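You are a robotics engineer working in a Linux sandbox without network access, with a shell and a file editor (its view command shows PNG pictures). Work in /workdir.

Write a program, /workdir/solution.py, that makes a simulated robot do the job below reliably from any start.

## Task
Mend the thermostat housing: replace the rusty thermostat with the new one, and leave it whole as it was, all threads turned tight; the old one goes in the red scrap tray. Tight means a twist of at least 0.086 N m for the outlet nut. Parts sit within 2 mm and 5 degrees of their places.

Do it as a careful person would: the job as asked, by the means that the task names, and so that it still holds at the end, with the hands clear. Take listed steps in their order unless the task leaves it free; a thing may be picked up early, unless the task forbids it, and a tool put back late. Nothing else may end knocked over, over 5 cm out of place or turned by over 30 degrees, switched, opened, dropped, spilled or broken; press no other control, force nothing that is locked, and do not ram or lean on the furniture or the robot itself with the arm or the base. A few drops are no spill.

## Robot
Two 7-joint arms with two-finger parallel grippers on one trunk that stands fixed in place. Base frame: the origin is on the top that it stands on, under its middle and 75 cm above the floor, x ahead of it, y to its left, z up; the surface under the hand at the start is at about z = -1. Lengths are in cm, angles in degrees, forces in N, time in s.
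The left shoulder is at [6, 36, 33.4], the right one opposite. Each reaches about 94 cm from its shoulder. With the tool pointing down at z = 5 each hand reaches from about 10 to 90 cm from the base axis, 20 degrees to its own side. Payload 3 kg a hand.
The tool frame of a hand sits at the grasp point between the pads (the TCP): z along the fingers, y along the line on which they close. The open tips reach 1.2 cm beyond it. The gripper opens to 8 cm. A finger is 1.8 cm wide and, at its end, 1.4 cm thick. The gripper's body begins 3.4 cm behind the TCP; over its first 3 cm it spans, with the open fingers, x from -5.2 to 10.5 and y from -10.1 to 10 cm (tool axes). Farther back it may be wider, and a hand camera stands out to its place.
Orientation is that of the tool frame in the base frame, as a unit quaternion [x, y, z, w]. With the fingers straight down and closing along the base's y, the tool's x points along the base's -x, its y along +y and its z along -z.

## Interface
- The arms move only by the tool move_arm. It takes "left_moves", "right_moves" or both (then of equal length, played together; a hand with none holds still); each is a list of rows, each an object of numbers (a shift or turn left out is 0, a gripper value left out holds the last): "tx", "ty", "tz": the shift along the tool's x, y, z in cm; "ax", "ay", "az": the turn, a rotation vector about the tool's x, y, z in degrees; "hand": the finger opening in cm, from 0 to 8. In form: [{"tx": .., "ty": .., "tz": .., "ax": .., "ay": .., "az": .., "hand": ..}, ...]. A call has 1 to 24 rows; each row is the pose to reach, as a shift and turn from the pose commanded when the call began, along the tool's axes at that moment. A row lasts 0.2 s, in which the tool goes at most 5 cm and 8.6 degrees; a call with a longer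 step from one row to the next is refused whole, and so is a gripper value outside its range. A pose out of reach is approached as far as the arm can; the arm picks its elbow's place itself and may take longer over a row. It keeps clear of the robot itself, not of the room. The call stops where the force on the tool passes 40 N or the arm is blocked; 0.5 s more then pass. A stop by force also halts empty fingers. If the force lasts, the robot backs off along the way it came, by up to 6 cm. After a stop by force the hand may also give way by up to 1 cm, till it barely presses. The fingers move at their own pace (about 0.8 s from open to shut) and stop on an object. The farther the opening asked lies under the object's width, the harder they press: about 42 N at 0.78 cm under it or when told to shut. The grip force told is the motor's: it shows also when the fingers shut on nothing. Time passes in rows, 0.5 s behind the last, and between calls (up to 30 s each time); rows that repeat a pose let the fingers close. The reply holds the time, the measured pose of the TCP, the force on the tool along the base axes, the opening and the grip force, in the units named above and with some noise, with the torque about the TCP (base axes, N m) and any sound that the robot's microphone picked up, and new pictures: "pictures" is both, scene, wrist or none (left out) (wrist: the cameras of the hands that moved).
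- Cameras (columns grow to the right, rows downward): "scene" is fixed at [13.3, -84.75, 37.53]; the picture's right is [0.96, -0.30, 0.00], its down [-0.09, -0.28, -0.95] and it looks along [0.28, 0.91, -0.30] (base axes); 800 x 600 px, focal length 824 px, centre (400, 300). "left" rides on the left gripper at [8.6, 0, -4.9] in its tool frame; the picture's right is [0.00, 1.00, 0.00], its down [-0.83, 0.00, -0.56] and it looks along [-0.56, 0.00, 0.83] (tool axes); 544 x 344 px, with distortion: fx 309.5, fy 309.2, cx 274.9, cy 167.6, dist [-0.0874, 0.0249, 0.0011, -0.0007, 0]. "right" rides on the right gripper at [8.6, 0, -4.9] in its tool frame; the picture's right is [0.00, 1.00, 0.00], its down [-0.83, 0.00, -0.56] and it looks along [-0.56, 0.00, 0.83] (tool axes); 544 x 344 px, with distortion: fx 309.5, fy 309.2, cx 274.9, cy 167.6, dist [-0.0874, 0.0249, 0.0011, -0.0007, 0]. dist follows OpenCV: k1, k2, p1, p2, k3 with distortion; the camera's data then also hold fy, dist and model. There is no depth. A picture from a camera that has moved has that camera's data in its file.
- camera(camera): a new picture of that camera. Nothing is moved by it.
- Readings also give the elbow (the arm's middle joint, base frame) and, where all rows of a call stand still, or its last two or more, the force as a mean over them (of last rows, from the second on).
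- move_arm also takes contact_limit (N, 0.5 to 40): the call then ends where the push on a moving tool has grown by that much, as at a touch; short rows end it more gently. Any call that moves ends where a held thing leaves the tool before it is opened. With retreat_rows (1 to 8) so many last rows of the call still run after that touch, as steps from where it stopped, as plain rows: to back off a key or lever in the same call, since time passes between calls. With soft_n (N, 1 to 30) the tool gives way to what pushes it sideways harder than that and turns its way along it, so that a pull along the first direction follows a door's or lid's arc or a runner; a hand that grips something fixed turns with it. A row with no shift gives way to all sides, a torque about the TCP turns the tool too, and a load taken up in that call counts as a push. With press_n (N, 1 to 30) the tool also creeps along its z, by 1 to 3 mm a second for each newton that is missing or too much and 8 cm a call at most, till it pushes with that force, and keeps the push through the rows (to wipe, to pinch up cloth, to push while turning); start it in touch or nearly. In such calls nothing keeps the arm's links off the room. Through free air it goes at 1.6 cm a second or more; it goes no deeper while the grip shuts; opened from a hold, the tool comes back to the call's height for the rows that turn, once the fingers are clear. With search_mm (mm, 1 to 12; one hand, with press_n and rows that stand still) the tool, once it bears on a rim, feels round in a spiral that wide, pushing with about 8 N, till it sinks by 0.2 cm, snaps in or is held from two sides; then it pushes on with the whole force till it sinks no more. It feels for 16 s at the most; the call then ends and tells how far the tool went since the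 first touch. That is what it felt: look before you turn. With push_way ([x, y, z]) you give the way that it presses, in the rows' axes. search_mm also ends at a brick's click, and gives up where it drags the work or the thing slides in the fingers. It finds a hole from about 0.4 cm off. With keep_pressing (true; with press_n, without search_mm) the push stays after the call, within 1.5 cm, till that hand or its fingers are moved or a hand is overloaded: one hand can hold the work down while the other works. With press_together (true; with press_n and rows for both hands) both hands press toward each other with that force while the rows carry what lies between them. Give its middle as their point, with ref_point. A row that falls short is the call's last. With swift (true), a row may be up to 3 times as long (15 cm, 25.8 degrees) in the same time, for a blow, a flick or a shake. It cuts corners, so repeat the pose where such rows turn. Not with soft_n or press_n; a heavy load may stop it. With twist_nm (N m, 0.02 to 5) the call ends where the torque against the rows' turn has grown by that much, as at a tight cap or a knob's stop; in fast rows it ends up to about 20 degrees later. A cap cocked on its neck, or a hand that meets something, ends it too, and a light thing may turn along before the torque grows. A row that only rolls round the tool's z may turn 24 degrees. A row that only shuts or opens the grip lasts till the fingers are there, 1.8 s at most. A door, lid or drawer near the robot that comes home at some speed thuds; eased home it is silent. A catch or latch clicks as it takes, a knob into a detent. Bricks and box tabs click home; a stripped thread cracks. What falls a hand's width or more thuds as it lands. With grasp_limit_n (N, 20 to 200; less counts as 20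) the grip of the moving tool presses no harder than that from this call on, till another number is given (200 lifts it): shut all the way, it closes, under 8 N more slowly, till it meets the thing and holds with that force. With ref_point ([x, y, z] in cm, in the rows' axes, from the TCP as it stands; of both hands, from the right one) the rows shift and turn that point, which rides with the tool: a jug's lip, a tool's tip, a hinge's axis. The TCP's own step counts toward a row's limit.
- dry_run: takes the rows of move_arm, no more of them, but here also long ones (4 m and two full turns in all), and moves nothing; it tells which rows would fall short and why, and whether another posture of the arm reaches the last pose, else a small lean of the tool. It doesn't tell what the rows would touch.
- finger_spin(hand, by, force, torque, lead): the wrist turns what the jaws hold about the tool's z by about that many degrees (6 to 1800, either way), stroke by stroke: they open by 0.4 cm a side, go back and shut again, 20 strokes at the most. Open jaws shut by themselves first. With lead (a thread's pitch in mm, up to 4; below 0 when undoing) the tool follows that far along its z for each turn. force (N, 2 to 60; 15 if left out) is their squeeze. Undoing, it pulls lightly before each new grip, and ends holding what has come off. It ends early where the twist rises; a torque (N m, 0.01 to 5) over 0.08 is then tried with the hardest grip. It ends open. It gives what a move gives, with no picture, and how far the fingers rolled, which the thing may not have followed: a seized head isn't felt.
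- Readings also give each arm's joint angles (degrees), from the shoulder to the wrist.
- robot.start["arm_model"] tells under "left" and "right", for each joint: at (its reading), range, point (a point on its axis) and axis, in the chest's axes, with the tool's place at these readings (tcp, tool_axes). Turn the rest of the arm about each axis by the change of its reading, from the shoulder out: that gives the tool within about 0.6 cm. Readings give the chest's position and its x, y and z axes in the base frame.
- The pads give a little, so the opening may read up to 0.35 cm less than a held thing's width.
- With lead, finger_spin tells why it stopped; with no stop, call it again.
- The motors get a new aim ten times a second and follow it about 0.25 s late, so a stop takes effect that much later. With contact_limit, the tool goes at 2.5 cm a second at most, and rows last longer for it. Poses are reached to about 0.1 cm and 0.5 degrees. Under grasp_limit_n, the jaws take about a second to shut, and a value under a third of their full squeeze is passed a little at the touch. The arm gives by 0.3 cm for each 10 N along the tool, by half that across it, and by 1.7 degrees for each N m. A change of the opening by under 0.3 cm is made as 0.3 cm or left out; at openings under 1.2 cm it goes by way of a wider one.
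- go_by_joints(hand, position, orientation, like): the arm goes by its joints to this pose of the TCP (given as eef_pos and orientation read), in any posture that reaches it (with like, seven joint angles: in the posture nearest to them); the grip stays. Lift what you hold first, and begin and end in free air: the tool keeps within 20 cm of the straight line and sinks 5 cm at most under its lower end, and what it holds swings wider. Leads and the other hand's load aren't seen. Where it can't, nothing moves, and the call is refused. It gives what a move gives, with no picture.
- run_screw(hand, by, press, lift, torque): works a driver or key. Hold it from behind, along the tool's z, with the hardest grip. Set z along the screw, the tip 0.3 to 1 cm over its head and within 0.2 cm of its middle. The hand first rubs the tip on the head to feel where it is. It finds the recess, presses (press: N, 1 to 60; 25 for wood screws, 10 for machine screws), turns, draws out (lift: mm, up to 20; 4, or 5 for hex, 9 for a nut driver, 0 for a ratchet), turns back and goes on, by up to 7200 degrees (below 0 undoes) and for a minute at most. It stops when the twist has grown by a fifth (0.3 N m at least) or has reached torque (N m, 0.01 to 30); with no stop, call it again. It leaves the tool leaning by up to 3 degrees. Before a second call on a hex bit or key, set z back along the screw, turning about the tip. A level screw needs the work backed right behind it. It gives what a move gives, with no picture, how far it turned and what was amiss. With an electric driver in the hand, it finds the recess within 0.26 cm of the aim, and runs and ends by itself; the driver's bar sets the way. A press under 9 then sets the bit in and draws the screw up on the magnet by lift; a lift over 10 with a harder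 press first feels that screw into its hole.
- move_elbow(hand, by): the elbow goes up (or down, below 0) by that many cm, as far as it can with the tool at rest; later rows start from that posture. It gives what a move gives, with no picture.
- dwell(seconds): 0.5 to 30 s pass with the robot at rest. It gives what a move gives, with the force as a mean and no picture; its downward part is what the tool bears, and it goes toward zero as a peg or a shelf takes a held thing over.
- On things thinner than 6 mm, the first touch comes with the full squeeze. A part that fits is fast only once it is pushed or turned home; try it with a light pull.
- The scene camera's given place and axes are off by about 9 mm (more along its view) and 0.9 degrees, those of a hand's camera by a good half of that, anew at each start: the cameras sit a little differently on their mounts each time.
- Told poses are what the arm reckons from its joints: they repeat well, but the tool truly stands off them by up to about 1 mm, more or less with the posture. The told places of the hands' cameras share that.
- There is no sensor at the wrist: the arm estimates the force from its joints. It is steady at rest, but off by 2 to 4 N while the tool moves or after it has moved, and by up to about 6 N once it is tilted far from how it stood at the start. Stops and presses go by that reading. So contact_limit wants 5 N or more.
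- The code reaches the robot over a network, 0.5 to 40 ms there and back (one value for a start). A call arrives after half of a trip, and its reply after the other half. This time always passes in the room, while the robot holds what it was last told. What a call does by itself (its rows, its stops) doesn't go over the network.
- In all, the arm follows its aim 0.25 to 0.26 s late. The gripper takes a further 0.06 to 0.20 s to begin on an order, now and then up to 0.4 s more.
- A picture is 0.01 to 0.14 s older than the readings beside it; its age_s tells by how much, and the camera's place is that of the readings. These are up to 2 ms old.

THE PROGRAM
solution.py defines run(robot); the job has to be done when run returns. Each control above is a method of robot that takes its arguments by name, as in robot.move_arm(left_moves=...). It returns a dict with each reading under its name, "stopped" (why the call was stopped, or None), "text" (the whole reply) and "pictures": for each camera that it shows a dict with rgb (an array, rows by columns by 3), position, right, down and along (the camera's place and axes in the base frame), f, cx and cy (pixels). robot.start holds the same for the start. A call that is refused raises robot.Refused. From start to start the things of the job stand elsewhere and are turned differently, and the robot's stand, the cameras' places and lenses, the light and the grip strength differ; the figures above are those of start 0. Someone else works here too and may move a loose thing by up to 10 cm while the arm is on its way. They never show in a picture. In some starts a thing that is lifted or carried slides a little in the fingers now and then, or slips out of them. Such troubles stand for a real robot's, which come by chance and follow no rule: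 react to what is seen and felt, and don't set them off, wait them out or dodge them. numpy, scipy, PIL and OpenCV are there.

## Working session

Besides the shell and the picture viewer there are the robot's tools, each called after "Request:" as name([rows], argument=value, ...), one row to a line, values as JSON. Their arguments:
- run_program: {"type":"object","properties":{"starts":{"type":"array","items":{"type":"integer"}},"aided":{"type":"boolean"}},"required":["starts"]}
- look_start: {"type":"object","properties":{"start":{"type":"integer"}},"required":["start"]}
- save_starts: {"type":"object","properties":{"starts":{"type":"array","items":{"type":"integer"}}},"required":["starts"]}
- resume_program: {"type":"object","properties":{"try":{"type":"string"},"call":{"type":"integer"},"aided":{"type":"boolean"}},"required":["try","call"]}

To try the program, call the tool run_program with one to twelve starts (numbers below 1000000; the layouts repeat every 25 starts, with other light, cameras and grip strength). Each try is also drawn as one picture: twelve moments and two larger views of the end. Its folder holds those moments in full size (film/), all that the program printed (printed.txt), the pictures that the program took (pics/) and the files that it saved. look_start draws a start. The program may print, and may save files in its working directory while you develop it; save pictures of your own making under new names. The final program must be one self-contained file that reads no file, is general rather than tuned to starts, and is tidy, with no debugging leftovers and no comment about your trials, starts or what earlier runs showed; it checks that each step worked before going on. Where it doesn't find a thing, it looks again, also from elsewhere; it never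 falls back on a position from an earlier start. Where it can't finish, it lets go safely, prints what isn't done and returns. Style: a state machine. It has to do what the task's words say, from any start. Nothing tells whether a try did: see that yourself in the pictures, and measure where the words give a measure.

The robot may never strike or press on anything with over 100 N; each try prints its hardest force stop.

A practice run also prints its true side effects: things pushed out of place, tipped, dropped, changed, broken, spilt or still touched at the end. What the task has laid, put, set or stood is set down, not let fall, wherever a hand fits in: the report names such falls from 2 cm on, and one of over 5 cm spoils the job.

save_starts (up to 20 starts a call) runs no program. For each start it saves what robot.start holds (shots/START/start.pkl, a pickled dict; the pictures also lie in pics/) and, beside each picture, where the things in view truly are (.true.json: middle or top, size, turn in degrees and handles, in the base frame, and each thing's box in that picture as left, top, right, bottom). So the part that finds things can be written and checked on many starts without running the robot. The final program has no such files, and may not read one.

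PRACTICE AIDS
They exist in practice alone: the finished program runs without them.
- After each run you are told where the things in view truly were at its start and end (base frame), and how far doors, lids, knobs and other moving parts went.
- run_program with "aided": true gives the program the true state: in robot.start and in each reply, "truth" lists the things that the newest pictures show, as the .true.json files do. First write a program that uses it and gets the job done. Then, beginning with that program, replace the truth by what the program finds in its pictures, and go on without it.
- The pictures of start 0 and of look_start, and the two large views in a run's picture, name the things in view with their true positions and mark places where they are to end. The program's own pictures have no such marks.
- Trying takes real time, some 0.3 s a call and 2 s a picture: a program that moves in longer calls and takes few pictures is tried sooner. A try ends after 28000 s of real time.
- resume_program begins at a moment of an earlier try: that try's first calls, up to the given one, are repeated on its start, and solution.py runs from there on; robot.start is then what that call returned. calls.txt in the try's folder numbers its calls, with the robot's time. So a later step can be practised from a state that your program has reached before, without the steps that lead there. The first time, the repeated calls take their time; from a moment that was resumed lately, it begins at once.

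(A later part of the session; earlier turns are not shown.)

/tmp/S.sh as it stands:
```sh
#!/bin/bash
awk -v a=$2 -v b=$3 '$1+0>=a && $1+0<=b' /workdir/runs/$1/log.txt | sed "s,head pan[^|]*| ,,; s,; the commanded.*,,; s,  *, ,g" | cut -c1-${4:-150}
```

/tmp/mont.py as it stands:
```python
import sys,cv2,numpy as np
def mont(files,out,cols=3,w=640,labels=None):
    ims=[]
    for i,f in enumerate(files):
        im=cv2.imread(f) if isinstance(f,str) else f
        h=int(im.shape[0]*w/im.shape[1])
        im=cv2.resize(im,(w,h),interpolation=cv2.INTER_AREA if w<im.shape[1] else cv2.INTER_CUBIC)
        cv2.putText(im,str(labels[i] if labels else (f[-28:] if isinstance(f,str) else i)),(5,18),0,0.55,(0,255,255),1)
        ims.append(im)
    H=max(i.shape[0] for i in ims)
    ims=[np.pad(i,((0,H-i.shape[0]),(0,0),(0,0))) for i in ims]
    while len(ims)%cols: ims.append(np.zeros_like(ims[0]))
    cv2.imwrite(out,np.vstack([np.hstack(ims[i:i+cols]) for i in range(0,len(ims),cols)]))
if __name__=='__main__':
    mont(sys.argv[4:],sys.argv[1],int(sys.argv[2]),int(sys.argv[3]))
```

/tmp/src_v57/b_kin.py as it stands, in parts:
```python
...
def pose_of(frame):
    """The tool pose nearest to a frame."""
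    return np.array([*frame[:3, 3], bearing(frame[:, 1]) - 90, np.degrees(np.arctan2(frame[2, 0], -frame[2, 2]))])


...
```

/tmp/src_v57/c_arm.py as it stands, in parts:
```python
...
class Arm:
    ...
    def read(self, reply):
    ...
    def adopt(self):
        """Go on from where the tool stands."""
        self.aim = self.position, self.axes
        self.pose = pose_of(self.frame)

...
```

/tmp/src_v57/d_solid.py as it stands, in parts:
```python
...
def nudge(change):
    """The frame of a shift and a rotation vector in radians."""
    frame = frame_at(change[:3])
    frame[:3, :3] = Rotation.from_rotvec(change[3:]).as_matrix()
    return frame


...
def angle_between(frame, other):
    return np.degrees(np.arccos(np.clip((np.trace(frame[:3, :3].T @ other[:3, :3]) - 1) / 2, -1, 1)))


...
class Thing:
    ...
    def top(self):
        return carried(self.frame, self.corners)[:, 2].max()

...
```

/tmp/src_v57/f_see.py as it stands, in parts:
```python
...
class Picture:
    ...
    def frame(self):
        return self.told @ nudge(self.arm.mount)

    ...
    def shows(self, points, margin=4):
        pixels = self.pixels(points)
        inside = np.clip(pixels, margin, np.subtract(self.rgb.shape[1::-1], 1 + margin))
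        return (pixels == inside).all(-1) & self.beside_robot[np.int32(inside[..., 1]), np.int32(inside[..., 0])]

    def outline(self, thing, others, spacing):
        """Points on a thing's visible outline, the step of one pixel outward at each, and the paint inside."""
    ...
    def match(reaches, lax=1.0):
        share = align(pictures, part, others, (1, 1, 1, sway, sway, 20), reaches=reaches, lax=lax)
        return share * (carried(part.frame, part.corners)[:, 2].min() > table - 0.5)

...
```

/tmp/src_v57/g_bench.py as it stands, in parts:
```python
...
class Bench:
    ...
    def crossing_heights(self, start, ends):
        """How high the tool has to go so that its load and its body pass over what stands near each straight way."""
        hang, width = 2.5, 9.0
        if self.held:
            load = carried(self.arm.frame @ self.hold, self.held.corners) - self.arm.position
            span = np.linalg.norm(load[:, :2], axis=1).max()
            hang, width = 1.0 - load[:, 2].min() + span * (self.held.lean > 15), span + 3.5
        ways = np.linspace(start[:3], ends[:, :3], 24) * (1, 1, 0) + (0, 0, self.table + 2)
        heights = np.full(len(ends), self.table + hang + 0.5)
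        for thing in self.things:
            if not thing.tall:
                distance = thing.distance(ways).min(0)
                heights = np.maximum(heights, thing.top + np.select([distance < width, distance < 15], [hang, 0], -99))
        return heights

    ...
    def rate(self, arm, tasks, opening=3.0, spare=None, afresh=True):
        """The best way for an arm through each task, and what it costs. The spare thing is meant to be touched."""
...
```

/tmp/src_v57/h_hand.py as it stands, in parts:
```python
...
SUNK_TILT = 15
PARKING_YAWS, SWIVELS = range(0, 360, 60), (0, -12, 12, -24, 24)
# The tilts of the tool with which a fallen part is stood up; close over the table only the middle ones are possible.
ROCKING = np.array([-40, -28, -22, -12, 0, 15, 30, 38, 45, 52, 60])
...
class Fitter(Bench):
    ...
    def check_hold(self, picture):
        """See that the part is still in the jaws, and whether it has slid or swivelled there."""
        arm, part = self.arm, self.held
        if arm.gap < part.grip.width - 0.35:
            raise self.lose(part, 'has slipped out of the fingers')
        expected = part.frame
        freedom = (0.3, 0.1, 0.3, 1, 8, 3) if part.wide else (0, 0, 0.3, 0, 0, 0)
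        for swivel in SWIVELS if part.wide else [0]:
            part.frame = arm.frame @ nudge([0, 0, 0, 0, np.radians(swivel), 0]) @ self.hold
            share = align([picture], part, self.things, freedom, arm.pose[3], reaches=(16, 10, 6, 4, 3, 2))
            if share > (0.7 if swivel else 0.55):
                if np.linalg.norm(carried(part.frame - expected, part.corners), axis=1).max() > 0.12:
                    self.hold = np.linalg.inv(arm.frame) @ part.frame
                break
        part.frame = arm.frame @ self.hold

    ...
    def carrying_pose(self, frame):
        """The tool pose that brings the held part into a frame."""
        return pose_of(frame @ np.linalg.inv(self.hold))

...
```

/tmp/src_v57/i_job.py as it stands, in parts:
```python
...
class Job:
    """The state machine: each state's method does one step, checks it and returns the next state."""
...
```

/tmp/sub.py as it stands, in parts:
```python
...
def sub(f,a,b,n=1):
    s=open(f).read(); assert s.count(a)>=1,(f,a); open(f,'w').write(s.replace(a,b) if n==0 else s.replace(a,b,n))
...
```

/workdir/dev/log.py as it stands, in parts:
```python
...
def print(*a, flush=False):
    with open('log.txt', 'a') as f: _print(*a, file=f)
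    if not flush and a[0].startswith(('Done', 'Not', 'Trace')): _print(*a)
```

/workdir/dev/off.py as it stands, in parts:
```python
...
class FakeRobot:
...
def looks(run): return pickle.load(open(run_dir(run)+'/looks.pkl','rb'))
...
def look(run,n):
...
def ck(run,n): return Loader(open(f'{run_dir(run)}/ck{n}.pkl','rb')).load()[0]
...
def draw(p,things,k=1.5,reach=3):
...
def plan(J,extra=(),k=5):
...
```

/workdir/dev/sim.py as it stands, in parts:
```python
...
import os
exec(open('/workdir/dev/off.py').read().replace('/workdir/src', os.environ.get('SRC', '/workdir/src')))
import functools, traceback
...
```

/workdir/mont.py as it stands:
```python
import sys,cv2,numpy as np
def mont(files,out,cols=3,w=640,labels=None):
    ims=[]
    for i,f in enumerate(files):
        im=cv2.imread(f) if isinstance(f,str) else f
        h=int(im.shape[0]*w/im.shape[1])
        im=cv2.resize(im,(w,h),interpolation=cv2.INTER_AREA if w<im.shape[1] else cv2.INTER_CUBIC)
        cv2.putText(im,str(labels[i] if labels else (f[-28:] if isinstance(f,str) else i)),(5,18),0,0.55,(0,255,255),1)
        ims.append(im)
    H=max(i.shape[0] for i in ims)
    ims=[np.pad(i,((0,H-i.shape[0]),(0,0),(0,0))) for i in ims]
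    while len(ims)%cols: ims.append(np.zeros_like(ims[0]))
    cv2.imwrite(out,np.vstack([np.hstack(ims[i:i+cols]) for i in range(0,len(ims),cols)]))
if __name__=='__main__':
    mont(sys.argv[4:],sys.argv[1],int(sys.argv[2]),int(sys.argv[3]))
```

```bash
cd /workdir && /tmp/S.sh 057_start900 640 720 220; sed -n 683,689p runs/057_start900/calls.txt | cut -c1-250
```

```text
 643 1066 go [-0. -0.02 0.03] F [ 2.3 0.5 -0.6] 1.84
 644 1067 wrench_nut -60 None 22/12 22/11 22/-6 22/-8 22/0 22/5 hyaw []
 645 1067 sees housing True 0.85 [24.95 -8.85 -0.7 ] 4.71 
 648 1072 go [-0.01 -0.06 0.51] F [ 0.8 3.2 11.4] 1.22
 655 1077 go [-0.02 0.01 0.01] F [ 4.1 -1.3 -1. ] 1.84
 656 1078 wrench_nut -60 None 22/14 22/4 22/12 22/5 22/12 22/7 hyaw []
 657 1078 sees housing True 0.87 [24.94 -8.88 -0.7 ] 4.91 
 660 1083 go [-0.03 -0.03 0.48] F [ 1.5 3.9 10.1] 1.22
 667 1088 go [-0. 0.02 0.04] F [ 3.5 -0.4 0.2] 1.84
 668 1089 wrench_nut -60 None 22/-18 22/-19 22/-13 22/5 22/-10 22/8 hyaw []
 669 1089 sees housing True 0.86 [24.95 -8.86 -0.7 ] 4.79 
 672 1094 go [ 0.02 -0.01 0.52] F [2. 3.2 9.7] 1.22
 679 1099 go [-0. 0. 0.08] F [ 3.8 -1.9 -0.3] 1.82
 680 1100 wrench_nut -60 None 22/3 22/0 22/5 22/6 22/-5 22/6 hyaw []
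 681 1100 sees housing True 0.85 [24.97 -8.84 -0.7 ] 4.66 
 684 1105 go [-0.02 -0.04 0.49] F [ 1.4 4. 12.4] 1.22
 687 1107 !! move_arm stops so far: 1, the hardest at 68 N | stopped in row 1 (left hand): the force on the tool passed its limit at 68 N (the readings are from after the stop)
 687 1107 TROUBLE in wrench_nut the left arm stopped: stopped in row 1 (left hand): the force on the tool passed its limit at 68 N (the readings are from after the stop)
 687 1107 recover ========= cpu 34
 689 1109 tighten_nut ========= cpu 34
 692 1112 approach left [ 22.12 -4.73 13. -55.34 0. ] cost l2 q [ 50. 4. 18. 149. -2. 27. 15.]
 693 1112 sees housing True 0.79 [25.01 -8.84 -0.7 ] 4.53 
 695 1114 sees housing True 0.82 [25. -8.84 -0.7 ] 4.61 
 696 1115 settle [ 0.01 -0.01 0.17] [ 0.11 -0.05] F [ 2.7 -0.5 1.4]
 702 1120 settle [ 0.04 -0.03 0.06] [ 0.11 -0.05] F [ 2.6 -1. -0.1]
 705 1121 sees housing True 0.84 [24.99 -8.85 -0.7 ] 4.5 
 708 1126 go [ 0.04 -0.06 0.45] F [ 1.7 4.1 10.9] 1.38
683 1102.5 s move_arm
684 1104.7 s move_arm
685 1105.4 s move_arm
686 1106.1 s move_arm
687 1106.8 s move_arm
688 1108.1 s move_arm
689 1109.4 s move_arm
```

```bash
cd /workdir && export OMP_NUM_THREADS=1 OPENBLAS_NUM_THREADS=1 && cat > /tmp/t913.py <<'E'
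exec(open('/workdir/dev/off.py').read())
R='057_start913'
J=ck(R,1198); b=J.bench; print(b.arm.pose,b.arm.force,b.bumps,b.homes[J.housing][:3,3]); b.bumps=[]
for t in b.things: print(t.name,t.place,t.yaw)
l=[x for x in looks(R) if x['n']==1195][0]
a=b.arm; a.frame=l['frame']; a.joints=l['joints'][1]; a.position=a.frame[:3,3]; a.axes=a.frame[:3,:3]; a.adopt()
b.held.frame=a.frame@b.hold
c,(w,)=b.rate(a,np.array([[b.carrying_pose(b.homes[J.housing])]]),afresh=False)
print(c); print(w)
ims=[]
for n in (1195,1200,1246):
    p,T,l=look(R,n); im=draw(p,T,1.0); cv2.putText(im,str(l['n']),(5,20),0,.7,(0,255,255),2); ims.append(im)
pl=plan(J,w[:,:2]); top=np.hstack(ims); bot=np.zeros((pl.shape[0],top.shape[1],3),np.uint8); bot[:,:pl.shape[1]]=pl
cv2.imwrite('/workdir/view/a.png',np.vstack([top,bot]))
E
python /tmp/t913.py
```

```text
[  21.26   16.33   11.03 -205.77   -0.15] [0.5 0.1 0.2] [array([18.54, 17.8 , 10.83])] [18.54 17.86 -0.69]
scrap tray [ 10.74 -12.03  -0.69] 90.62602092919981
leaflet [-9.5   3.7  -0.69] -179.71154070230145
[1.2]
[[  23.04   15.16   10.36 -205.18   -0.2 ]
 [  23.04   15.16   10.83 -205.18   -0.2 ]
 [  21.92   15.82   10.83 -205.82   -0.28]
 [  20.79   16.48   10.83 -206.46   -0.36]
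 [  19.67   17.14   10.83 -207.1    -0.45]
 [  18.54   17.8    10.83 -207.74   -0.53]
 [  18.54   17.8     9.28 -207.74   -0.53]]
```

View /workdir/view/a.png

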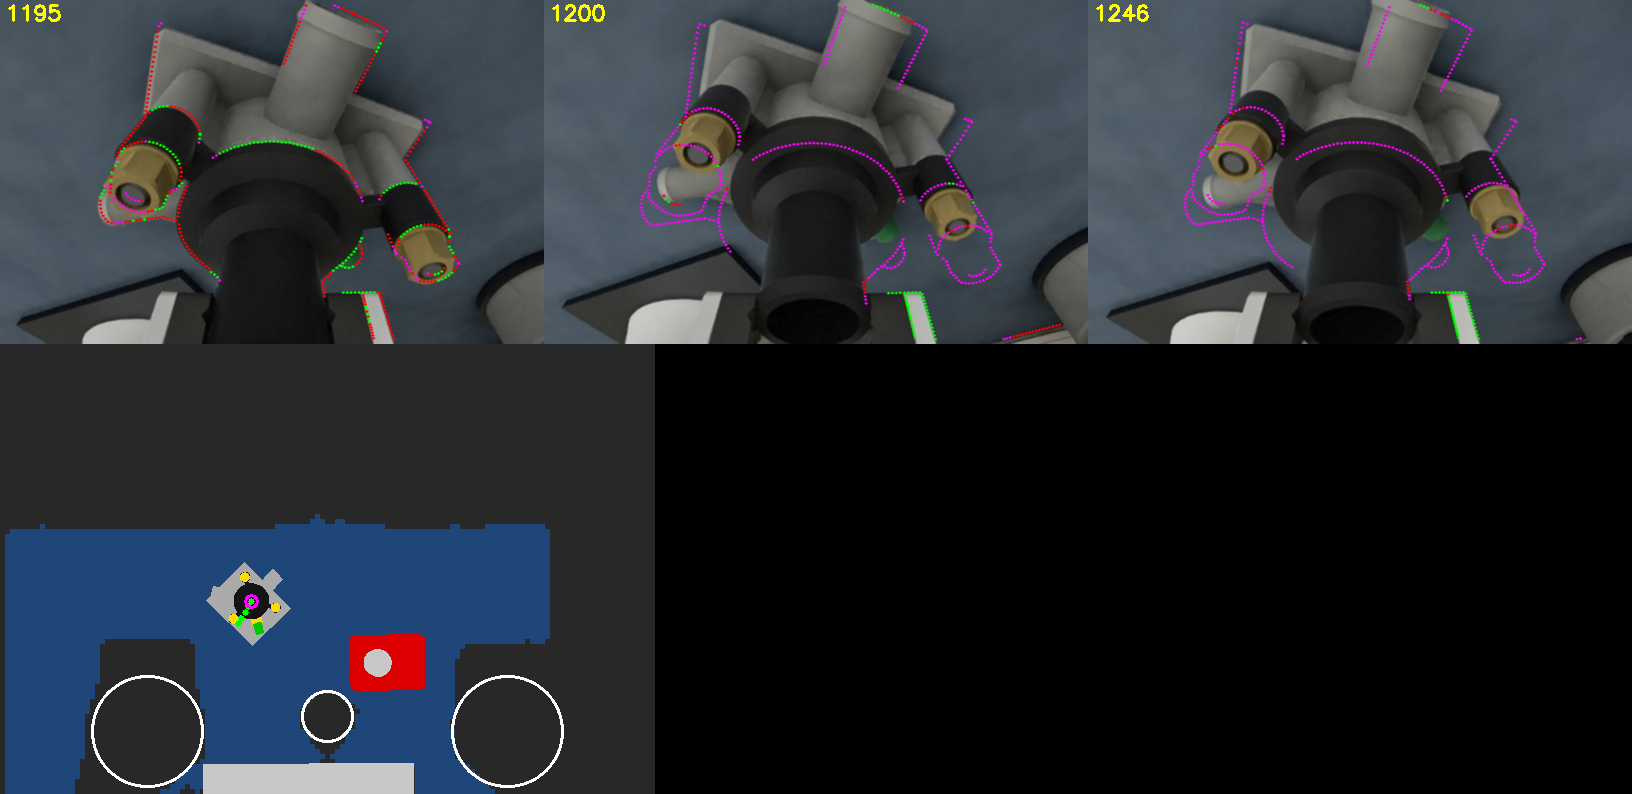

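```bash
cd /workdir && cat > /tmp/sl.py <<'E'
import re,glob,numpy as np
for f in sorted(glob.glob('/workdir/runs/0[3-5]*/log.txt')):
    last=None
    for l in open(f):
        m=re.match(r'\s*(\d+)\s+\d+\s+check_hold (.*?) ([\d.]+) gap ([\d.]+) fit \[(.*?)\] \[(.*?)\] hold \[(.*?)\]',l)
        if m:
            sh=float(m[3]); d=np.array(m[5].split(),float)-np.array(m[7].split(),float)
            if (sh<0.55 or abs(d).max()>0.3):
                if last!=(m[2],sh<.55): print(f.split('/')[-2],m[1],m[2],sh,m[4],d.round(2),m[6],l.split('err')[-1].strip() if 'err' in l else '')
                last=(m[2],sh<.55)
            else: last=None
E
python /tmp/sl.py | cut -c1-150 | tail -70
```

```text
052_start614 174 nut 0.97 1.22 [0.   0.   0.32] -0.  0.  0. 
052_start614 264 nut 0.0 1.25 [0. 0. 0.] -0.  0. -0. 
052_start614 338 rusty thermostat 0.95 1.99 [ 0.34  0.01 -0.11] -0.1 -0.9  0.  
052_start614 342 rusty thermostat 0.0 1.98 [0.   0.1  0.33]  0.3 -2.1 -0.  
052_start616 300 new thermostat 0.0 2.0 [0. 0. 0.]  0.  0. -0. 
052_start616 331 new thermostat 0.51 2.0 [-0.01 -0.   -0.02] -0.2 -0.3 -0.  
052_start616 737 nut 0.0 1.24 [0. 0. 0.]  0.  0. -0. 
052_start621 327 rusty thermostat 0.85 1.99 [ 0.33 -0.03 -0.18]  0.3 -1.8  0.1 
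052_start621 385 new thermostat 0.53 2.02 [ 0.06  0.02 -0.02]  0.   0.4 -0.2 
052_start621 872 nut 0.0 1.26 [0. 0. 0.] -0. -0.  0. 
052_start622 869 nut 0.0 1.22 [0. 0. 0.]  0. -0.  0. 
052_start622 968 housing 0.09 3.14 [ 0.54 -0.16 -0.23] -2.2  1.1 -0.8 
052_start623 438 new thermostat 0.54 1.98 [-0.04 -0.02 -0.03] 0.  0.2 0.2 
055_start702 351 nut 0.0 1.27 [0. 0. 0.] -0.  0. -0. [-0.01 -0.07  0.06] -0.0 tilt 1
055_start702 504 rusty thermostat 0.0 2.0 [-0.17  0.   -0.06]  0. 24.  0. [ 0.81 -0.08  0.4 ] -0.5 tilt 60
055_start702 1137 nut 0.0 1.27 [0. 0. 0.] -0. -0.  0. [-0.05 -0.02 -0.03] -0.2 tilt 0
055_start704 406 new thermostat 0.16 2.01 [ 1.7   0.02 -0.23]  0.4 23.2 -0.6 [ 0.04 -0.06  0.03] -0.1 tilt 0
055_start704 512 new thermostat 0.15 2.01 [ 1.69  0.   -0.24] -0.2 24.4  0.1 [ 0.02 -0.01 -0.  ] 0.4 tilt 0
055_start705 212 nut 0.0 1.54 [0. 0. 0.] -0.  0.  0. [-0.1   0.2  -0.02] 3.0 tilt 106
055_start710 118 nut 0.0 1.26 [0. 0. 0.]  0. -0.  0. [ 0.03 -0.03  0.03] 0.2 tilt 2
055_start710 727 new thermostat 0.4 2.0 [ 1.44 -0.02  0.41]  0.  22.3 -0.1 [ 0.04  0.09 -0.04] -0.4 tilt 1
055_start710 799 nut 0.0 1.26 [0. 0. 0.] -0. -0. -0. [-0.01 -0.05  0.07] 0.2 tilt 0
055_start711 583 new thermostat 0.46 1.97 [1.31 0.   0.37] -0.  19.8  0.  [0.01 0.07 0.03] 0.3 tilt 0
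055_start711 824 nut 0.0 1.37 [0. 0. 0.] 0. 0. 0. [ 0.09 -0.03 -0.  ] 16.7 tilt 0
055_start711 1093 nut 0.0 1.22 [0. 0. 0.]  0.  0. -0. [-0.02  0.03 -0.03] 1.4 tilt 4
055_start711 1133 nut 0.0 1.25 [0. 0. 0.] -0.  0. -0. [ 0.07  0.02 -0.  ] -0.1 tilt 0
055_start713 377 nut 0.0 1.53 [0. 0. 0.] -0.  0.  0. [-0.03  0.02 -0.03] -23.5 tilt 41
055_start715 54 housing 0.93 3.14 [ 0.91  0.02 -0.13] 0.9 5.7 3.3 [-0.02  0.01  0.03] -0.5 tilt 6
055_start715 289 nut 0.51 1.26 [0.   0.   0.08]  0.  0. -0. [0.05 0.07 0.35] 1.9 tilt 28
055_start715 295 nut 0.74 1.23 [-0.01  0.    0.36]  0.  0. -0. [ 0.06 -0.02  0.01] -0.1 tilt 10
055_start722 254 nut 0.0 1.24 [0. 0. 0.] 0. 0. 0. [0.02 0.07 0.09] 0.0 tilt 1
056_start801 295 rusty thermostat 0.0 2.02 [ 1.77  0.   -0.76] -0. 24.  0. [-0.24  0.07 -0.09] 0.4 tilt 1
056_start803 659 nut 0.0 1.23 [0. 0. 0.] -0.  0.  0. [-0.07  0.   -0.04] -0.2 tilt 0
056_start806 172 nut 0.25 1.07 [-0.01  0.    0.01]  0. -0.  0. [-0.02  0.09 -0.09] 28.9 tilt 89
056_start808 202 nut 0.0 1.22 [0. 0. 0.]  0. -0.  0. [-0.01 -0.05  0.  ] 0.1 tilt 2
056_start808 541 outlet 0.93 3.28 [0.51 0.01 0.11]  0.1  5.7 -2.8 [ 0.08 -0.06  0.02] 0.6 tilt 3
056_start809 292 outlet 0.95 1.75 [-0.07 -0.31  0.02]  3.3 -0.5 -0.5 [ 1.79 -1.18 -0.29] -14.1 tilt 77
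056_start809 351 outlet 0.94 3.15 [ 0.95 -0.05 -0.5 ] -4.7  6.7 -1.5 [ 2.04 -0.59  0.4 ] -50.4 tilt 123
056_start809 521 rusty thermostat 0.88 2.01 [ 0.31  0.01 -0.2 ]  0.2  2.5 -0.2 [-0.02  0.05 -0.15] 0.2 tilt 0
056_start811 221 nut 0.0 1.24 [0. 0. 0.]  0. -0.  0. [-0.1  -0.12 -0.23] 0.2 tilt 0
056_start811 578 rusty thermostat 0.85 1.99 [ 0.31 -0.01 -0.09] -0.2 -0.8 -0.3 [-0.13 -0.13 -0.  ] 0.4 tilt 0
056_start811 697 new thermostat 0.45 1.99 [1.55 0.   0.4 ]  0.1 22.8 -0.2 [-0.05 -0.03 -0.08] -0.0 tilt 0
056_start816 672 nut 0.48 1.51 [-0.06  0.   -0.13] 0. 0. 0. [-0.   -0.13  0.05] -3.6 tilt 33
056_start819 203 nut 0.0 1.23 [0. 0. 0.]  0. -0. -0. [-0.    0.09  0.04] 0.8 tilt 2
056_start821 456 nut 0.0 1.25 [0. 0. 0.]  0.  0. -0. [ 0.09 -0.04  0.08] 0.5 tilt 1
057_start900 323 new thermostat 0.59 1.97 [0.02 0.03 0.41] -0.3 -0.3 -0.7 
057_start900 389 nut 0.0 1.24 [0. 0. 0.] 0. 0. 0. 
057_start900 805 nut 0.0 1.24 [0. 0. 0.]  0. -0.  0. 
057_start902 204 nut 0.0 1.23 [0. 0. 0.] -0. -0. -0. 
057_start902 727 nut 0.0 1.23 [0. 0. 0.]  0. -0. -0. 
057_start904 345 new thermostat 0.23 1.97 [ 1.63 -0.01 -0.17]  0.1 24.  -0.1 
057_start906 204 nut 0.0 1.24 [0. 0. 0.]  0. -0.  0. 
057_start906 581 nut 0.0 1.24 [0. 0. 0.]  0.  0. -0. 
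057_start909 744 nut 0.0 1.23 [0. 0. 0.]  0. -0. -0. 
057_start913 107 nut 0.0 1.25 [0. 0. 0.] -0.  0. -0. 
057_start913 444 nut 0.0 1.2 [0. 0. 0.]  0. -0. -0. 
057_start913 631 nut 0.0 1.25 [0. 0. 0.] -0. -0.  0. 
057_start913 1200 housing 0.14 3.15 [ 3.89  0.07 -0.26]  0.1 23.9  2.3 
057_start913 1246 housing 0.87 3.1 [0.19 0.05 1.51] -0.1  0.2 -3.4 
057_start915 56 housing 0.92 3.15 [ 0.51 -0.02 -0.07] 0.3 3.1 1.4 
057_start915 849 nut 0.86 1.22 [0.   0.   0.38] -0. -0. -0. 
057_start915 851 nut 0.0 1.22 [0. 0. 0.] -0. -0.  0. 
057_start915 1025 housing 0.94 3.15 [ 0.7   0.07 -0.2 ] -0.1  4.   1.6 
057_start917 233 nut 0.0 1.26 [0. 0. 0.]  0.  0. -0. 
057_start917 634 rusty thermostat 0.97 2.02 [ 0.35 -0.01 -0.15] -0.1 -0.5 -0.  
057_start917 761 nut 0.0 1.42 [0. 0. 0.] -0.  0.  0. 
057_start919 317 new thermostat 0.51 1.98 [1.29 0.   0.36] -0.  19.1  0.1 
057_start919 557 nut 0.0 1.25 [0. 0. 0.] -0. -0.  0. 
057_start921 355 new thermostat 0.5 1.99 [1.13 0.01 0.46]  0.2 19.1 -0.2 
057_start923 422 new thermostat 0.29 2.01 [ 1.15 -0.01  0.15]  0.2 16.9  0.1 
```

```bash
cd /workdir && python /tmp/sl.py | grep "housing\|outlet" | cut -c1-150; echo; python /tmp/sl.py | grep "thermostat" | awk '$5>0.55' | cut -c1-150 | head -40; /tmp/S.sh 052_start622 955 990 170; /tmp/S.sh 057_start913 560 640 140 | grep -v settle | head -70
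```

```text
037_start215 54 housing 0.91 3.16 [ 0.86 -0.01 -0.07] 0.9 5.5 3.2 [0.07 0.1  0.06] 0.4 tilt 5
042_start411 993 housing 0.88 3.16 [0.04 0.01 1.67] -0.1 -0.1 -0.1 
042_start414 427 outlet 0.89 3.22 [ 0.   -0.01  1.01]  0.1 -0.6 -0.3 
052_start622 968 housing 0.09 3.14 [ 0.54 -0.16 -0.23] -2.2  1.1 -0.8 
055_start715 54 housing 0.93 3.14 [ 0.91  0.02 -0.13] 0.9 5.7 3.3 [-0.02  0.01  0.03] -0.5 tilt 6
056_start808 541 outlet 0.93 3.28 [0.51 0.01 0.11]  0.1  5.7 -2.8 [ 0.08 -0.06  0.02] 0.6 tilt 3
056_start809 292 outlet 0.95 1.75 [-0.07 -0.31  0.02]  3.3 -0.5 -0.5 [ 1.79 -1.18 -0.29] -14.1 tilt 77
056_start809 351 outlet 0.94 3.15 [ 0.95 -0.05 -0.5 ] -4.7  6.7 -1.5 [ 2.04 -0.59  0.4 ] -50.4 tilt 123
057_start913 1200 housing 0.14 3.15 [ 3.89  0.07 -0.26]  0.1 23.9  2.3 
057_start913 1246 housing 0.87 3.1 [0.19 0.05 1.51] -0.1  0.2 -3.4 
057_start915 56 housing 0.92 3.15 [ 0.51 -0.02 -0.07] 0.3 3.1 1.4 
057_start915 1025 housing 0.94 3.15 [ 0.7   0.07 -0.2 ] -0.1  4.   1.6 

034_start205 464 new thermostat 0.91 1.99 [0.14 0.03 0.5 ] 0.1 7.4 0.  [-0.03 -0.04 -0.47] 0.2 tilt 2
037_start205 491 rusty thermostat 0.94 2.91 [ 0.34  0.04 -0.32]  0.2 -2.8  0.2 [0.1  0.05 0.03] 0.0 tilt 180
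038_start205 638 new thermostat 0.77 2.0 [ 0.35 -0.03 -0.42] -0.1  0.4 -0.2 [-0.03  0.13  0.44] -0.4 tilt 4
042_start411 306 rusty thermostat 0.9 1.96 [-0.15 -0.02  0.45] -0.3  2.2  0.2 
051_start515 780 new thermostat 0.8 1.97 [ 0.64 -0.02 -0.4 ] -0.2  3.9 -0.3 [-0.23  0.21  0.34] -0.2 tilt 3
052_start609 356 new thermostat 0.91 2.01 [0.01 0.   0.41] -0.1 -0.3 -0.6 
052_start614 338 rusty thermostat 0.95 1.99 [ 0.34  0.01 -0.11] -0.1 -0.9  0.  
052_start621 327 rusty thermostat 0.85 1.99 [ 0.33 -0.03 -0.18]  0.3 -1.8  0.1 
056_start809 521 rusty thermostat 0.88 2.01 [ 0.31  0.01 -0.2 ]  0.2  2.5 -0.2 [-0.02  0.05 -0.15] 0.2 tilt 0
056_start811 578 rusty thermostat 0.85 1.99 [ 0.31 -0.01 -0.09] -0.2 -0.8 -0.3 [-0.13 -0.13 -0.  ] 0.4 tilt 0
057_start900 323 new thermostat 0.59 1.97 [0.02 0.03 0.41] -0.3 -0.3 -0.7 
057_start917 634 rusty thermostat 0.97 2.02 [ 0.35 -0.01 -0.15] -0.1 -0.5 -0.  
 955 1456 settle [ 0.04 0.03 -0. ] [ 0.1 -0.2] F [-2.2 -0.2 0.2]
 957 1457 grasp housing 3.17 37.1 [-5.1 -0. 8.93] F [-2.1 -0.2 0.1]
 959 1458 check_hold housing 0.87 gap 3.17 fit [-5.12 -0. 8.95] [ 0.2 -0. 0.1] hold [-5.1 -0. 8.93] 
 959 1458 take_up left
 967 1479 approach left [ 43. -37.99 18.63 63.52 29.8 ] cost l105 l18 l5 l19 q [ 59. 55. 1. 61. 32. 52. 105.]
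 968 1479 check_hold housing 0.09 gap 3.14 fit [-4.56 -0.16 8.7 ] [-2.2 1.1 -0.8] hold [-5.1 -0. 8.93] 
 968 1479 TROUBLE in make_way something stands where the housing was to go
 968 1479 recover ========= cpu 54
 970 1480 check_hold housing 0.1 gap 3.14 fit [-4.55 -0.16 8.69] [-2.2 1.2 -0.7] hold [-5.1 -0. 8.93] 
 973 1483 approach left [ 42.69 -35.27 12.03 60. 15. ] cost l121 l5 l21 q [ 64. 58. -6. 61. 22. 54. 109.]
 974 1483 check_hold housing 0.1 gap 3.14 fit [-4.54 -0.11 8.49] [-1.9 0.7 -0.8] hold [-5.1 -0. 8.93] 
 974 1483 TROUBLE in recover something stands where the housing was to go
 974 1483 recover ========= cpu 54
 976 1484 check_hold housing 0.09 gap 3.14 fit [-4.55 -0.12 8.62] [-1.8 1. -0.8] hold [-5.1 -0. 8.93] 
 976 1484 take_up left
 982 1497 approach left [27.01 28. 18.63 0. 29.8 ] cost l121 l53 l23 l8 l23 q [ 32. -27. -19. 166. -0. 67. 17.]
 983 1497 check_hold housing 0.09 gap 3.14 fit [-4.4 -0.18 8.98] [-3.2 5.2 1.1] hold [-5.1 -0. 8.93] 
 983 1497 TROUBLE in recover something stands where the housing was to go
 983 1497 recover ========= cpu 55
 985 1498 check_hold housing 0.11 gap 3.14 fit [-4.39 -0.18 8.91] [-3.4 5.1 1.1] hold [-5.1 -0. 8.93] 
 985 1498 TROUBLE in approach no hand gets there l121 l109 l115
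 985 1498 recover ========= cpu 55
 987 1499 check_hold housing 0.12 gap 3.14 fit [-4.39 -0.19 8.89] [-3.5 5. 1.2] hold [-5.1 -0. 8.93] 
 987 1499 TROUBLE in approach no hand gets there l121 l109 l115
 987 1499 recover ========= cpu 55
 989 1500 check_hold housing 0.11 gap 3.14 fit [-4.39 -0.2 8.9 ] [-3.3 4.9 1.1] hold [-5.1 -0. 8.93] 
 989 1500 TROUBLE in approach no hand gets there l121 l109 l115
 989 1500 recover ========= cpu 55
 569 892 go [-0.01 0.03 0.73] F [-2.2 -3. 29. ] 1.2
 571 893 check_hold nut 0.0 gap 1.2 fit [-0.02 -0. 1.47] [0. 0. 0.] hold [-0.02 -0. 1.47] 
 571 893 sees housing True 0.92 [23.27 15.12 -0.69] 133.63 
 580 901 go [-0.04 -0.04 0.39] F [-1.7 -3.1 8.9] 1.2
 582 902 check_hold nut 0.0 gap 1.2 fit [-0.02 -0. 1.47] [-0. 0. -0.] hold [-0.02 -0. 1.47] 
 582 902 sees housing True 0.89 [23.07 15.08 -0.69] 134.73 
 588 907 go [ 0.02 -0.01 0.38] F [-0.4 -2.9 10.9] 1.2
 590 908 check_hold nut 0.0 gap 1.2 fit [-0.02 -0. 1.47] [0. 0. 0.] hold [-0.02 -0. 1.47] 
 590 908 sees housing True 0.61 [22.9 15.1 -0.69] 135.7 
 594 913 go [0.03 0.03 0.42] F [ 0.8 -1.3 8.4] 1.2
 596 914 check_hold nut 0.0 gap 1.2 fit [-0.02 -0. 1.47] [-0. 0. -0.] hold [-0.02 -0. 1.47] 
 596 914 sees housing True 0.83 [22.85 15.05 -0.69] 135.83 
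 598 917 go [-0.03 -0.01 0.41] F [-1.3 -3.1 9.4] 1.2
 600 918 check_hold nut 0.0 gap 1.2 fit [-0.02 -0. 1.47] [-0. 0. -0.] hold [-0.02 -0. 1.47] 
 600 918 sees housing True 0.86 [22.83 14.98 -0.69] 136.26 
 600 918 TROUBLE in fit_nut the nut does not go into its place
 600 918 recover ========= cpu 40
 602 919 check_hold nut 0.0 gap 1.2 fit [-0.02 -0. 1.47] [-0. 0. -0.] hold [-0.02 -0. 1.47] 
 605 923 approach right [ 33.03 22. 12.99 180. -0.37] cost r25 r22 q [ 55. 31. 11. 106. -8. 44. -110.]
 606 923 check_hold nut 0.97 gap 1.2 fit [-0.02 -0. 1.67] [0. 0. 0.] hold [-0.02 -0. 1.47] SLID 
 608 928 check_hold nut 0.97 gap 1.2 fit [-0.02 -0. 1.7 ] [ 0. 0. -0.] hold [-0.02 -0. 1.67] 
 609 930 go [ 0.01 -0.01 0.23] F [-0.1 -1.9 6.8] 1.2
 613 933 sees nut True 0.94 [32.82 22.02 -0.68] -179.96 
 613 933 fit_nut ========= cpu 41
 616 936 approach right [ 32.82 22.02 13.01 180.04 0. ] cost l127 r2 l229 r6 r3 r4 l4 q [ 55. 31. 10. 107. -8. 43. -110.]
 617 936 sees nut True 1.0 [32.87 22.01 -0.68] -179.9 
 619 941 sees nut True 0.87 [32.81 22.02 -0.68] 179.68 
 625 946 grasp nut 1.25 36.0 [ 0.04 -0.01 1.43] F [-0.6 0.1 0.9]
 627 946 check_hold nut 0.97 gap 1.25 fit [ 0.04 -0.01 1.46] [-0. 0. -0.] hold [ 0.04 -0.01 1.43] 
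 630 950 approach right [ 19.2 18.47 12.95 144.26 -0.11] cost r16 r34 q [ 69. 20. 8. 125. -4. 36. -66.]
 631 950 check_hold nut 0.0 gap 1.25 fit [ 0.04 -0.01 1.43] [-0. -0. 0.] hold [ 0.04 -0.01 1.43] 
 631 950 sees housing True 0.95 [22.84 15.03 -0.69] 136.02 
 633 952 check_hold nut 0.0 gap 1.25 fit [ 0.04 -0.01 1.43] [ 0. -0. 0.] hold [ 0.04 -0.01 1.43] 
 633 952 sees housing True 0.86 [22.85 14.98 -0.69] 136.24 
```

```bash
cd /workdir && export OMP_NUM_THREADS=1 OPENBLAS_NUM_THREADS=1 && /tmp/S.sh 057_start913 432 470 140 | grep -v settle; cat > /tmp/t913b.py <<'E'
exec(open('/workdir/dev/off.py').read())
R='057_start913'
ims=[]
for R,n in [(R,440),(R,444),(R,446),(R,602),(R,606),(R,627),(R,631),('052_start622',968)]:
    p,T,l=look(R,n); t=T[-1]
    pts,st,pa=p.outline(t,T[:-1]+[p.fingers],3.0); print(n,l['n'],t.name,len(pts), len(p.outline(t,[p.fingers],3.0)[0]))
    im=draw(p,[t],3.0)
    im=im[3*224:,3*205:3*340] if t.name=='nut' else cv2.resize(im[:,200:1361],(405,360))
    im=im.copy(); cv2.putText(im,str(l['n']),(5,20),0,.7,(0,255,255),2); ims.append(im)
cv2.imwrite('/workdir/view/a.png',np.vstack([np.hstack(ims[:4]),np.hstack(ims[4:])]))
E
python /tmp/t913b.py
```

```text
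 432 777 sees nut True 0.9 [33.97 3.1 -0.68] 119.75 
 438 782 grasp nut 1.25 35.8 [-0.02 -0. 1.47] F [0.6 0. 1.3]
 440 783 check_hold nut 0.97 gap 1.25 fit [-0.02 -0. 1.46] [-0. -0. -0.] hold [-0.02 -0. 1.47] 
 443 787 approach right [ 20.13 18.11 12.99 143.11 -0.37] cost r18 r31 q [ 67. 20. 8. 126. -5. 35. -65.]
 444 787 check_hold nut 0.0 gap 1.2 fit [-0.02 -0. 1.47] [ 0. -0. -0.] hold [-0.02 -0. 1.47] 
 444 787 sees housing True 0.94 [23.66 14.7 -0.69] 135.0 
 446 789 check_hold nut 0.0 gap 1.2 fit [-0.02 -0. 1.47] [ 0. -0. -0.] hold [-0.02 -0. 1.47] 
 446 789 sees housing True 0.91 [23.68 14.67 -0.69] 135.05 
 456 797 go [-0.02 -0.04 0.4 ] F [-1.1 -2.8 8.3] 1.2
 458 798 check_hold nut 0.0 gap 1.2 fit [-0.02 -0. 1.47] [ 0. -0. -0.] hold [-0.02 -0. 1.47] 
 458 798 sees housing True 0.87 [23.69 14.62 -0.69] 135.33 
 468 807 go [-0. -0.03 0.39] F [-1.3 -3.6 10.2] 1.2
 470 808 check_hold nut 0.0 gap 1.2 fit [-0.02 -0. 1.47] [ 0. -0. -0.] hold [-0.02 -0. 1.47] 
 470 808 sees housing True 0.87 [23.67 14.6 -0.69] 135.47 
440 440 nut 37 37
444 444 nut 0 0
446 446 nut 0 0
602 602 nut 0 0
606 606 nut 22 22
627 627 nut 36 36
631 631 nut 0 0
968 968 housing 378 378
```

View /workdir/view/a.png

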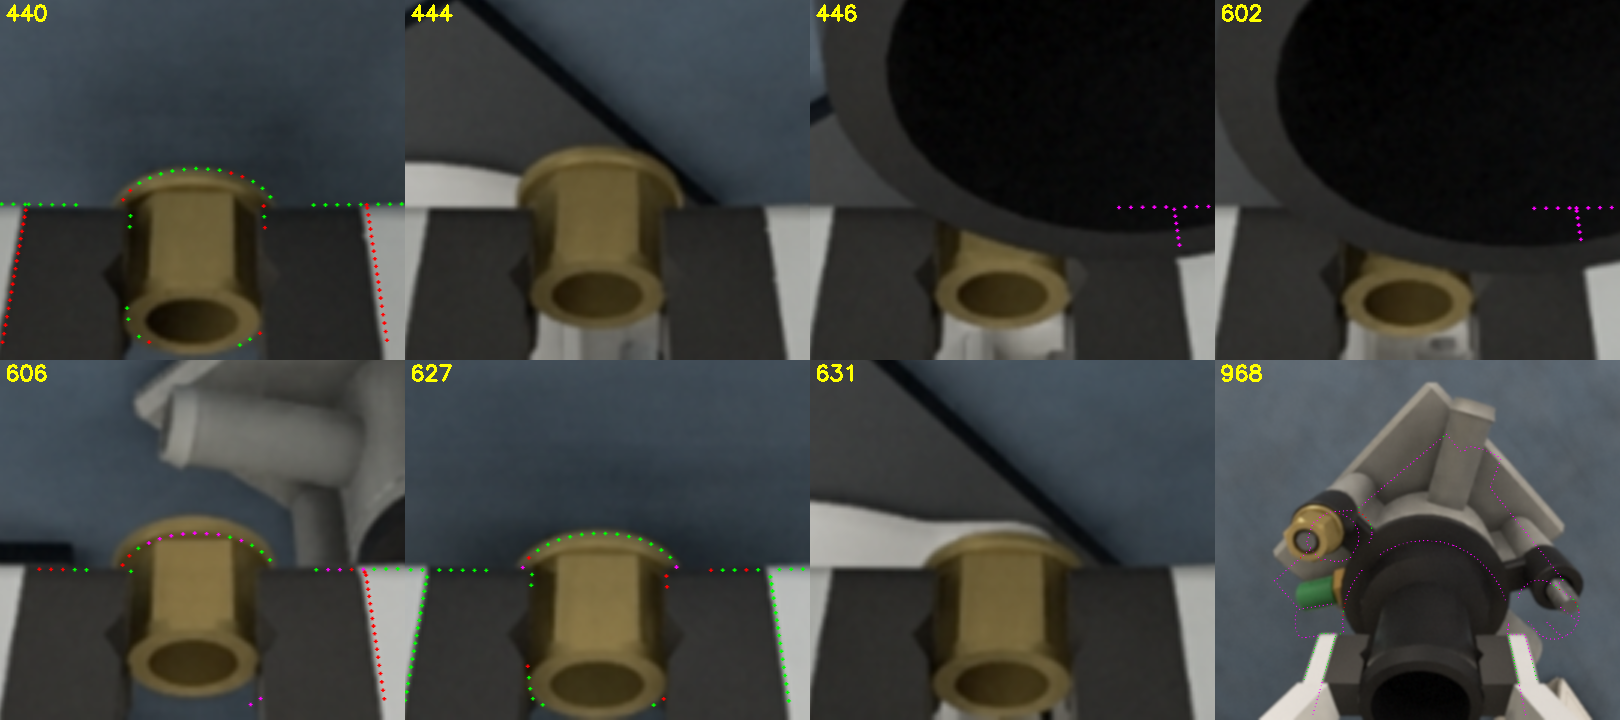

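```bash
cd /workdir && export OMP_NUM_THREADS=1 OPENBLAS_NUM_THREADS=1 && cat > /tmp/e5.py <<'E'
exec(open('/tmp/sub.py').read())
sub('src/f_see.py','''        return (pixels == inside).all(-1) & self.beside_robot[np.int32(inside[..., 1]), np.int32(inside[..., 0])]
''','''        beside_robot = self.beside_robot[np.int32(inside[..., 1]), np.int32(inside[..., 0])]
        at_hand = np.linalg.norm(points - self.fingers.place, axis=-1) < 5
        return (pixels == inside).all(-1) & (beside_robot | at_hand)
''')
sub('src/h_hand.py','''PARKING_YAWS, SWIVELS = range(0, 360, 60), (0, -12, 12, -24, 24)
''','''PARKING_YAWS = range(0, 360, 60)
# How a part may have moved in the jaws: its slide along the fingers as a share of its radius, and its swivel.
SLIPS = [(0, 0), (0.09, 0), (0.18, 0), (0, -12), (0, 12), (0, -24), (0, 24), (0.18, -12), (0.18, 12)]
''')
sub('src/h_hand.py','''        for swivel in SWIVELS if part.wide else [0]:
            part.frame = arm.frame @ nudge([0, 0, 0, 0, np.radians(swivel), 0]) @ self.hold
''','''        for slide, swivel in SLIPS if part.wide else SLIPS[:1]:
            part.frame = arm.frame @ nudge([0, 0, slide * part.radius, 0, np.radians(swivel), 0]) @ self.hold
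''')
sub('src/h_hand.py','(0.7 if swivel else 0.55)','(0.7 if slide or swivel else 0.55)')
sub('src/g_bench.py','''            hang, width = 1.0 - load[:, 2].min() + span * (self.held.lean > 15), span + 3.5
''','''            hang, width = 1.0 - load[:, 2].min() + span * (1 if self.held.lean > 15 else 0.12), span + 3.5
''')
E
python /tmp/e5.py; cat > /tmp/th.py <<'E'
exec(open('/workdir/dev/off.py').read())
import re,subprocess
cases=[l.split()[:2] for l in subprocess.check_output('python /tmp/sl.py',shell=True,text=True).split('\n') if l.startswith(('057','052'))]
for R,n in cases:
    try: p,T,l=look(R,int(n))
    except Exception as e: print(R,n,'no picture'); continue
    J=Job(FakeRobot()); b=J.bench; b.arm=p.arm; b.arm.pose=pose_of(p.arm.frame); b.things=T[:-1]; b.held=T[-1]; b.hold=h=np.linalg.inv(p.arm.frame)@T[-1].frame
    S=[]; _a=align
    def al(*a,**k): S.append(round(float(_a(*a,**k)),2)); return S[-1]
    globals()['align']=al
    b.check_hold(p); globals()['align']=_a
    print(R,n,T[-1].name,S,(b.hold-h)[:3,3],round(angle_between(b.hold,h),1))
E
python /tmp/th.py
```

```text
052_start601 285 rusty thermostat [0.97] [ 0.12  0.   -0.04] 1.4
052_start603 350 new thermostat [0.58] [-0.17  0.03 -0.18] 3.8
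052_start609 356 new thermostat [0.91] [ 0.01 -0.    0.41] 0.7
052_start609 449 nut [0.97] [-0.    0.    0.35] 0.0
052_start609 795 nut [1.0] [-0.01 -0.    0.49] 0.0
052_start614 174 nut [0.97] [0.   0.   0.32] 0.0
052_start614 264 nut [1.0] [0. 0. 0.] 0.0
052_start614 338 rusty thermostat [0.95] [ 0.37 -0.   -0.13] 0.6
052_start614 342 rusty thermostat [1.0] [ 0.11 -0.01  0.29] 0.6
052_start616 300 new thermostat [0.7] [0. 0. 0.] 0.0
052_start616 331 new thermostat [0.51, 0.51, 0.42, 0.5, 0.52, 0.06, 0.11, 0.49, 0.49] [0. 0. 0.] 0.0
052_start616 737 nut [0.0] [0. 0. 0.] 0.0
052_start621 327 rusty thermostat [0.84] [ 0.45 -0.01 -0.23] 1.1
052_start621 385 new thermostat [0.53, 0.54, 0.54, 0.51, 0.54, 0.07, 0.48, 0.52, 0.54] [0. 0. 0.] 0.0
052_start621 872 nut [1.0] [0. 0. 0.] 0.0
052_start622 869 nut [0.85] [0. 0. 0.] 0.0
052_start622 968 housing [0.1, 0.91] [ 2.35 -0.03  1.03] 15.2
052_start623 438 new thermostat [0.54, 0.55, 0.54, 0.53, 0.56, 0.3, 0.19, 0.54, 0.54] [0. 0. 0.] 0.0
057_start900 323 new thermostat [0.59] [0.02 0.03 0.41] 0.7
057_start900 389 nut [0.0] [0. 0. 0.] 0.0
057_start900 805 nut [0.0] [0. 0. 0.] 0.0
057_start902 204 nut [0.97] [0. 0. 0.] 0.0
057_start902 727 nut [0.92] [0. 0. 0.] 0.0
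057_start904 345 new thermostat [0.53, 0.54, 0.54, 0.53, 0.53, 0.28, 0.25, 0.53, 0.52] [0. 0. 0.] 0.0
057_start906 204 nut [0.65] [0. 0. 0.] 0.0
057_start906 581 nut [0.95] [0. 0. 0.] 0.0
057_start909 744 nut [1.0] [0. 0. 0.] 0.0
057_start913 107 nut [0.87] [0. 0. 0.] 0.0
057_start913 444 nut [1.0] [0.   0.   0.25] 0.0
057_start913 631 nut [0.97] [0. 0. 0.] 0.0
057_start913 1200 housing [0.12, 0.84] [0.12 0.06 1.71] 0.3
057_start913 1246 housing [0.86] [0.19 0.05 1.51] 3.3
057_start915 56 housing [0.9] [ 0.51 -0.02 -0.07] 3.4
057_start915 849 nut [1.0] [0.   0.   0.43] 0.0
057_start915 851 nut [0.91] [0. 0. 0.] 0.0
057_start915 1025 housing [0.94] [ 0.71  0.07 -0.18] 4.4
057_start917 233 nut [1.0] [0. 0. 0.] 0.0
057_start917 634 rusty thermostat [0.98] [ 0.35 -0.01 -0.15] 0.6
057_start917 761 nut [0.0] [0. 0. 0.] 0.0
057_start919 317 new thermostat [0.55, 0.55, 0.55, 0.54, 0.42, 0.53, 0.51, 0.54, 0.44] [0. 0. 0.] 0.0
057_start919 557 nut [0.9] [0. 0. 0.] 0.0
057_start921 355 new thermostat [0.53, 0.52, 0.53, 0.51, 0.5, 0.15, 0.5, 0.52, 0.48] [0. 0. 0.] 0.0
057_start923 422 new thermostat [0.46, 0.47, 0.47, 0.46, 0.46, 0.22, 0.29, 0.45, 0.48] [0. 0. 0.] 0.0
```

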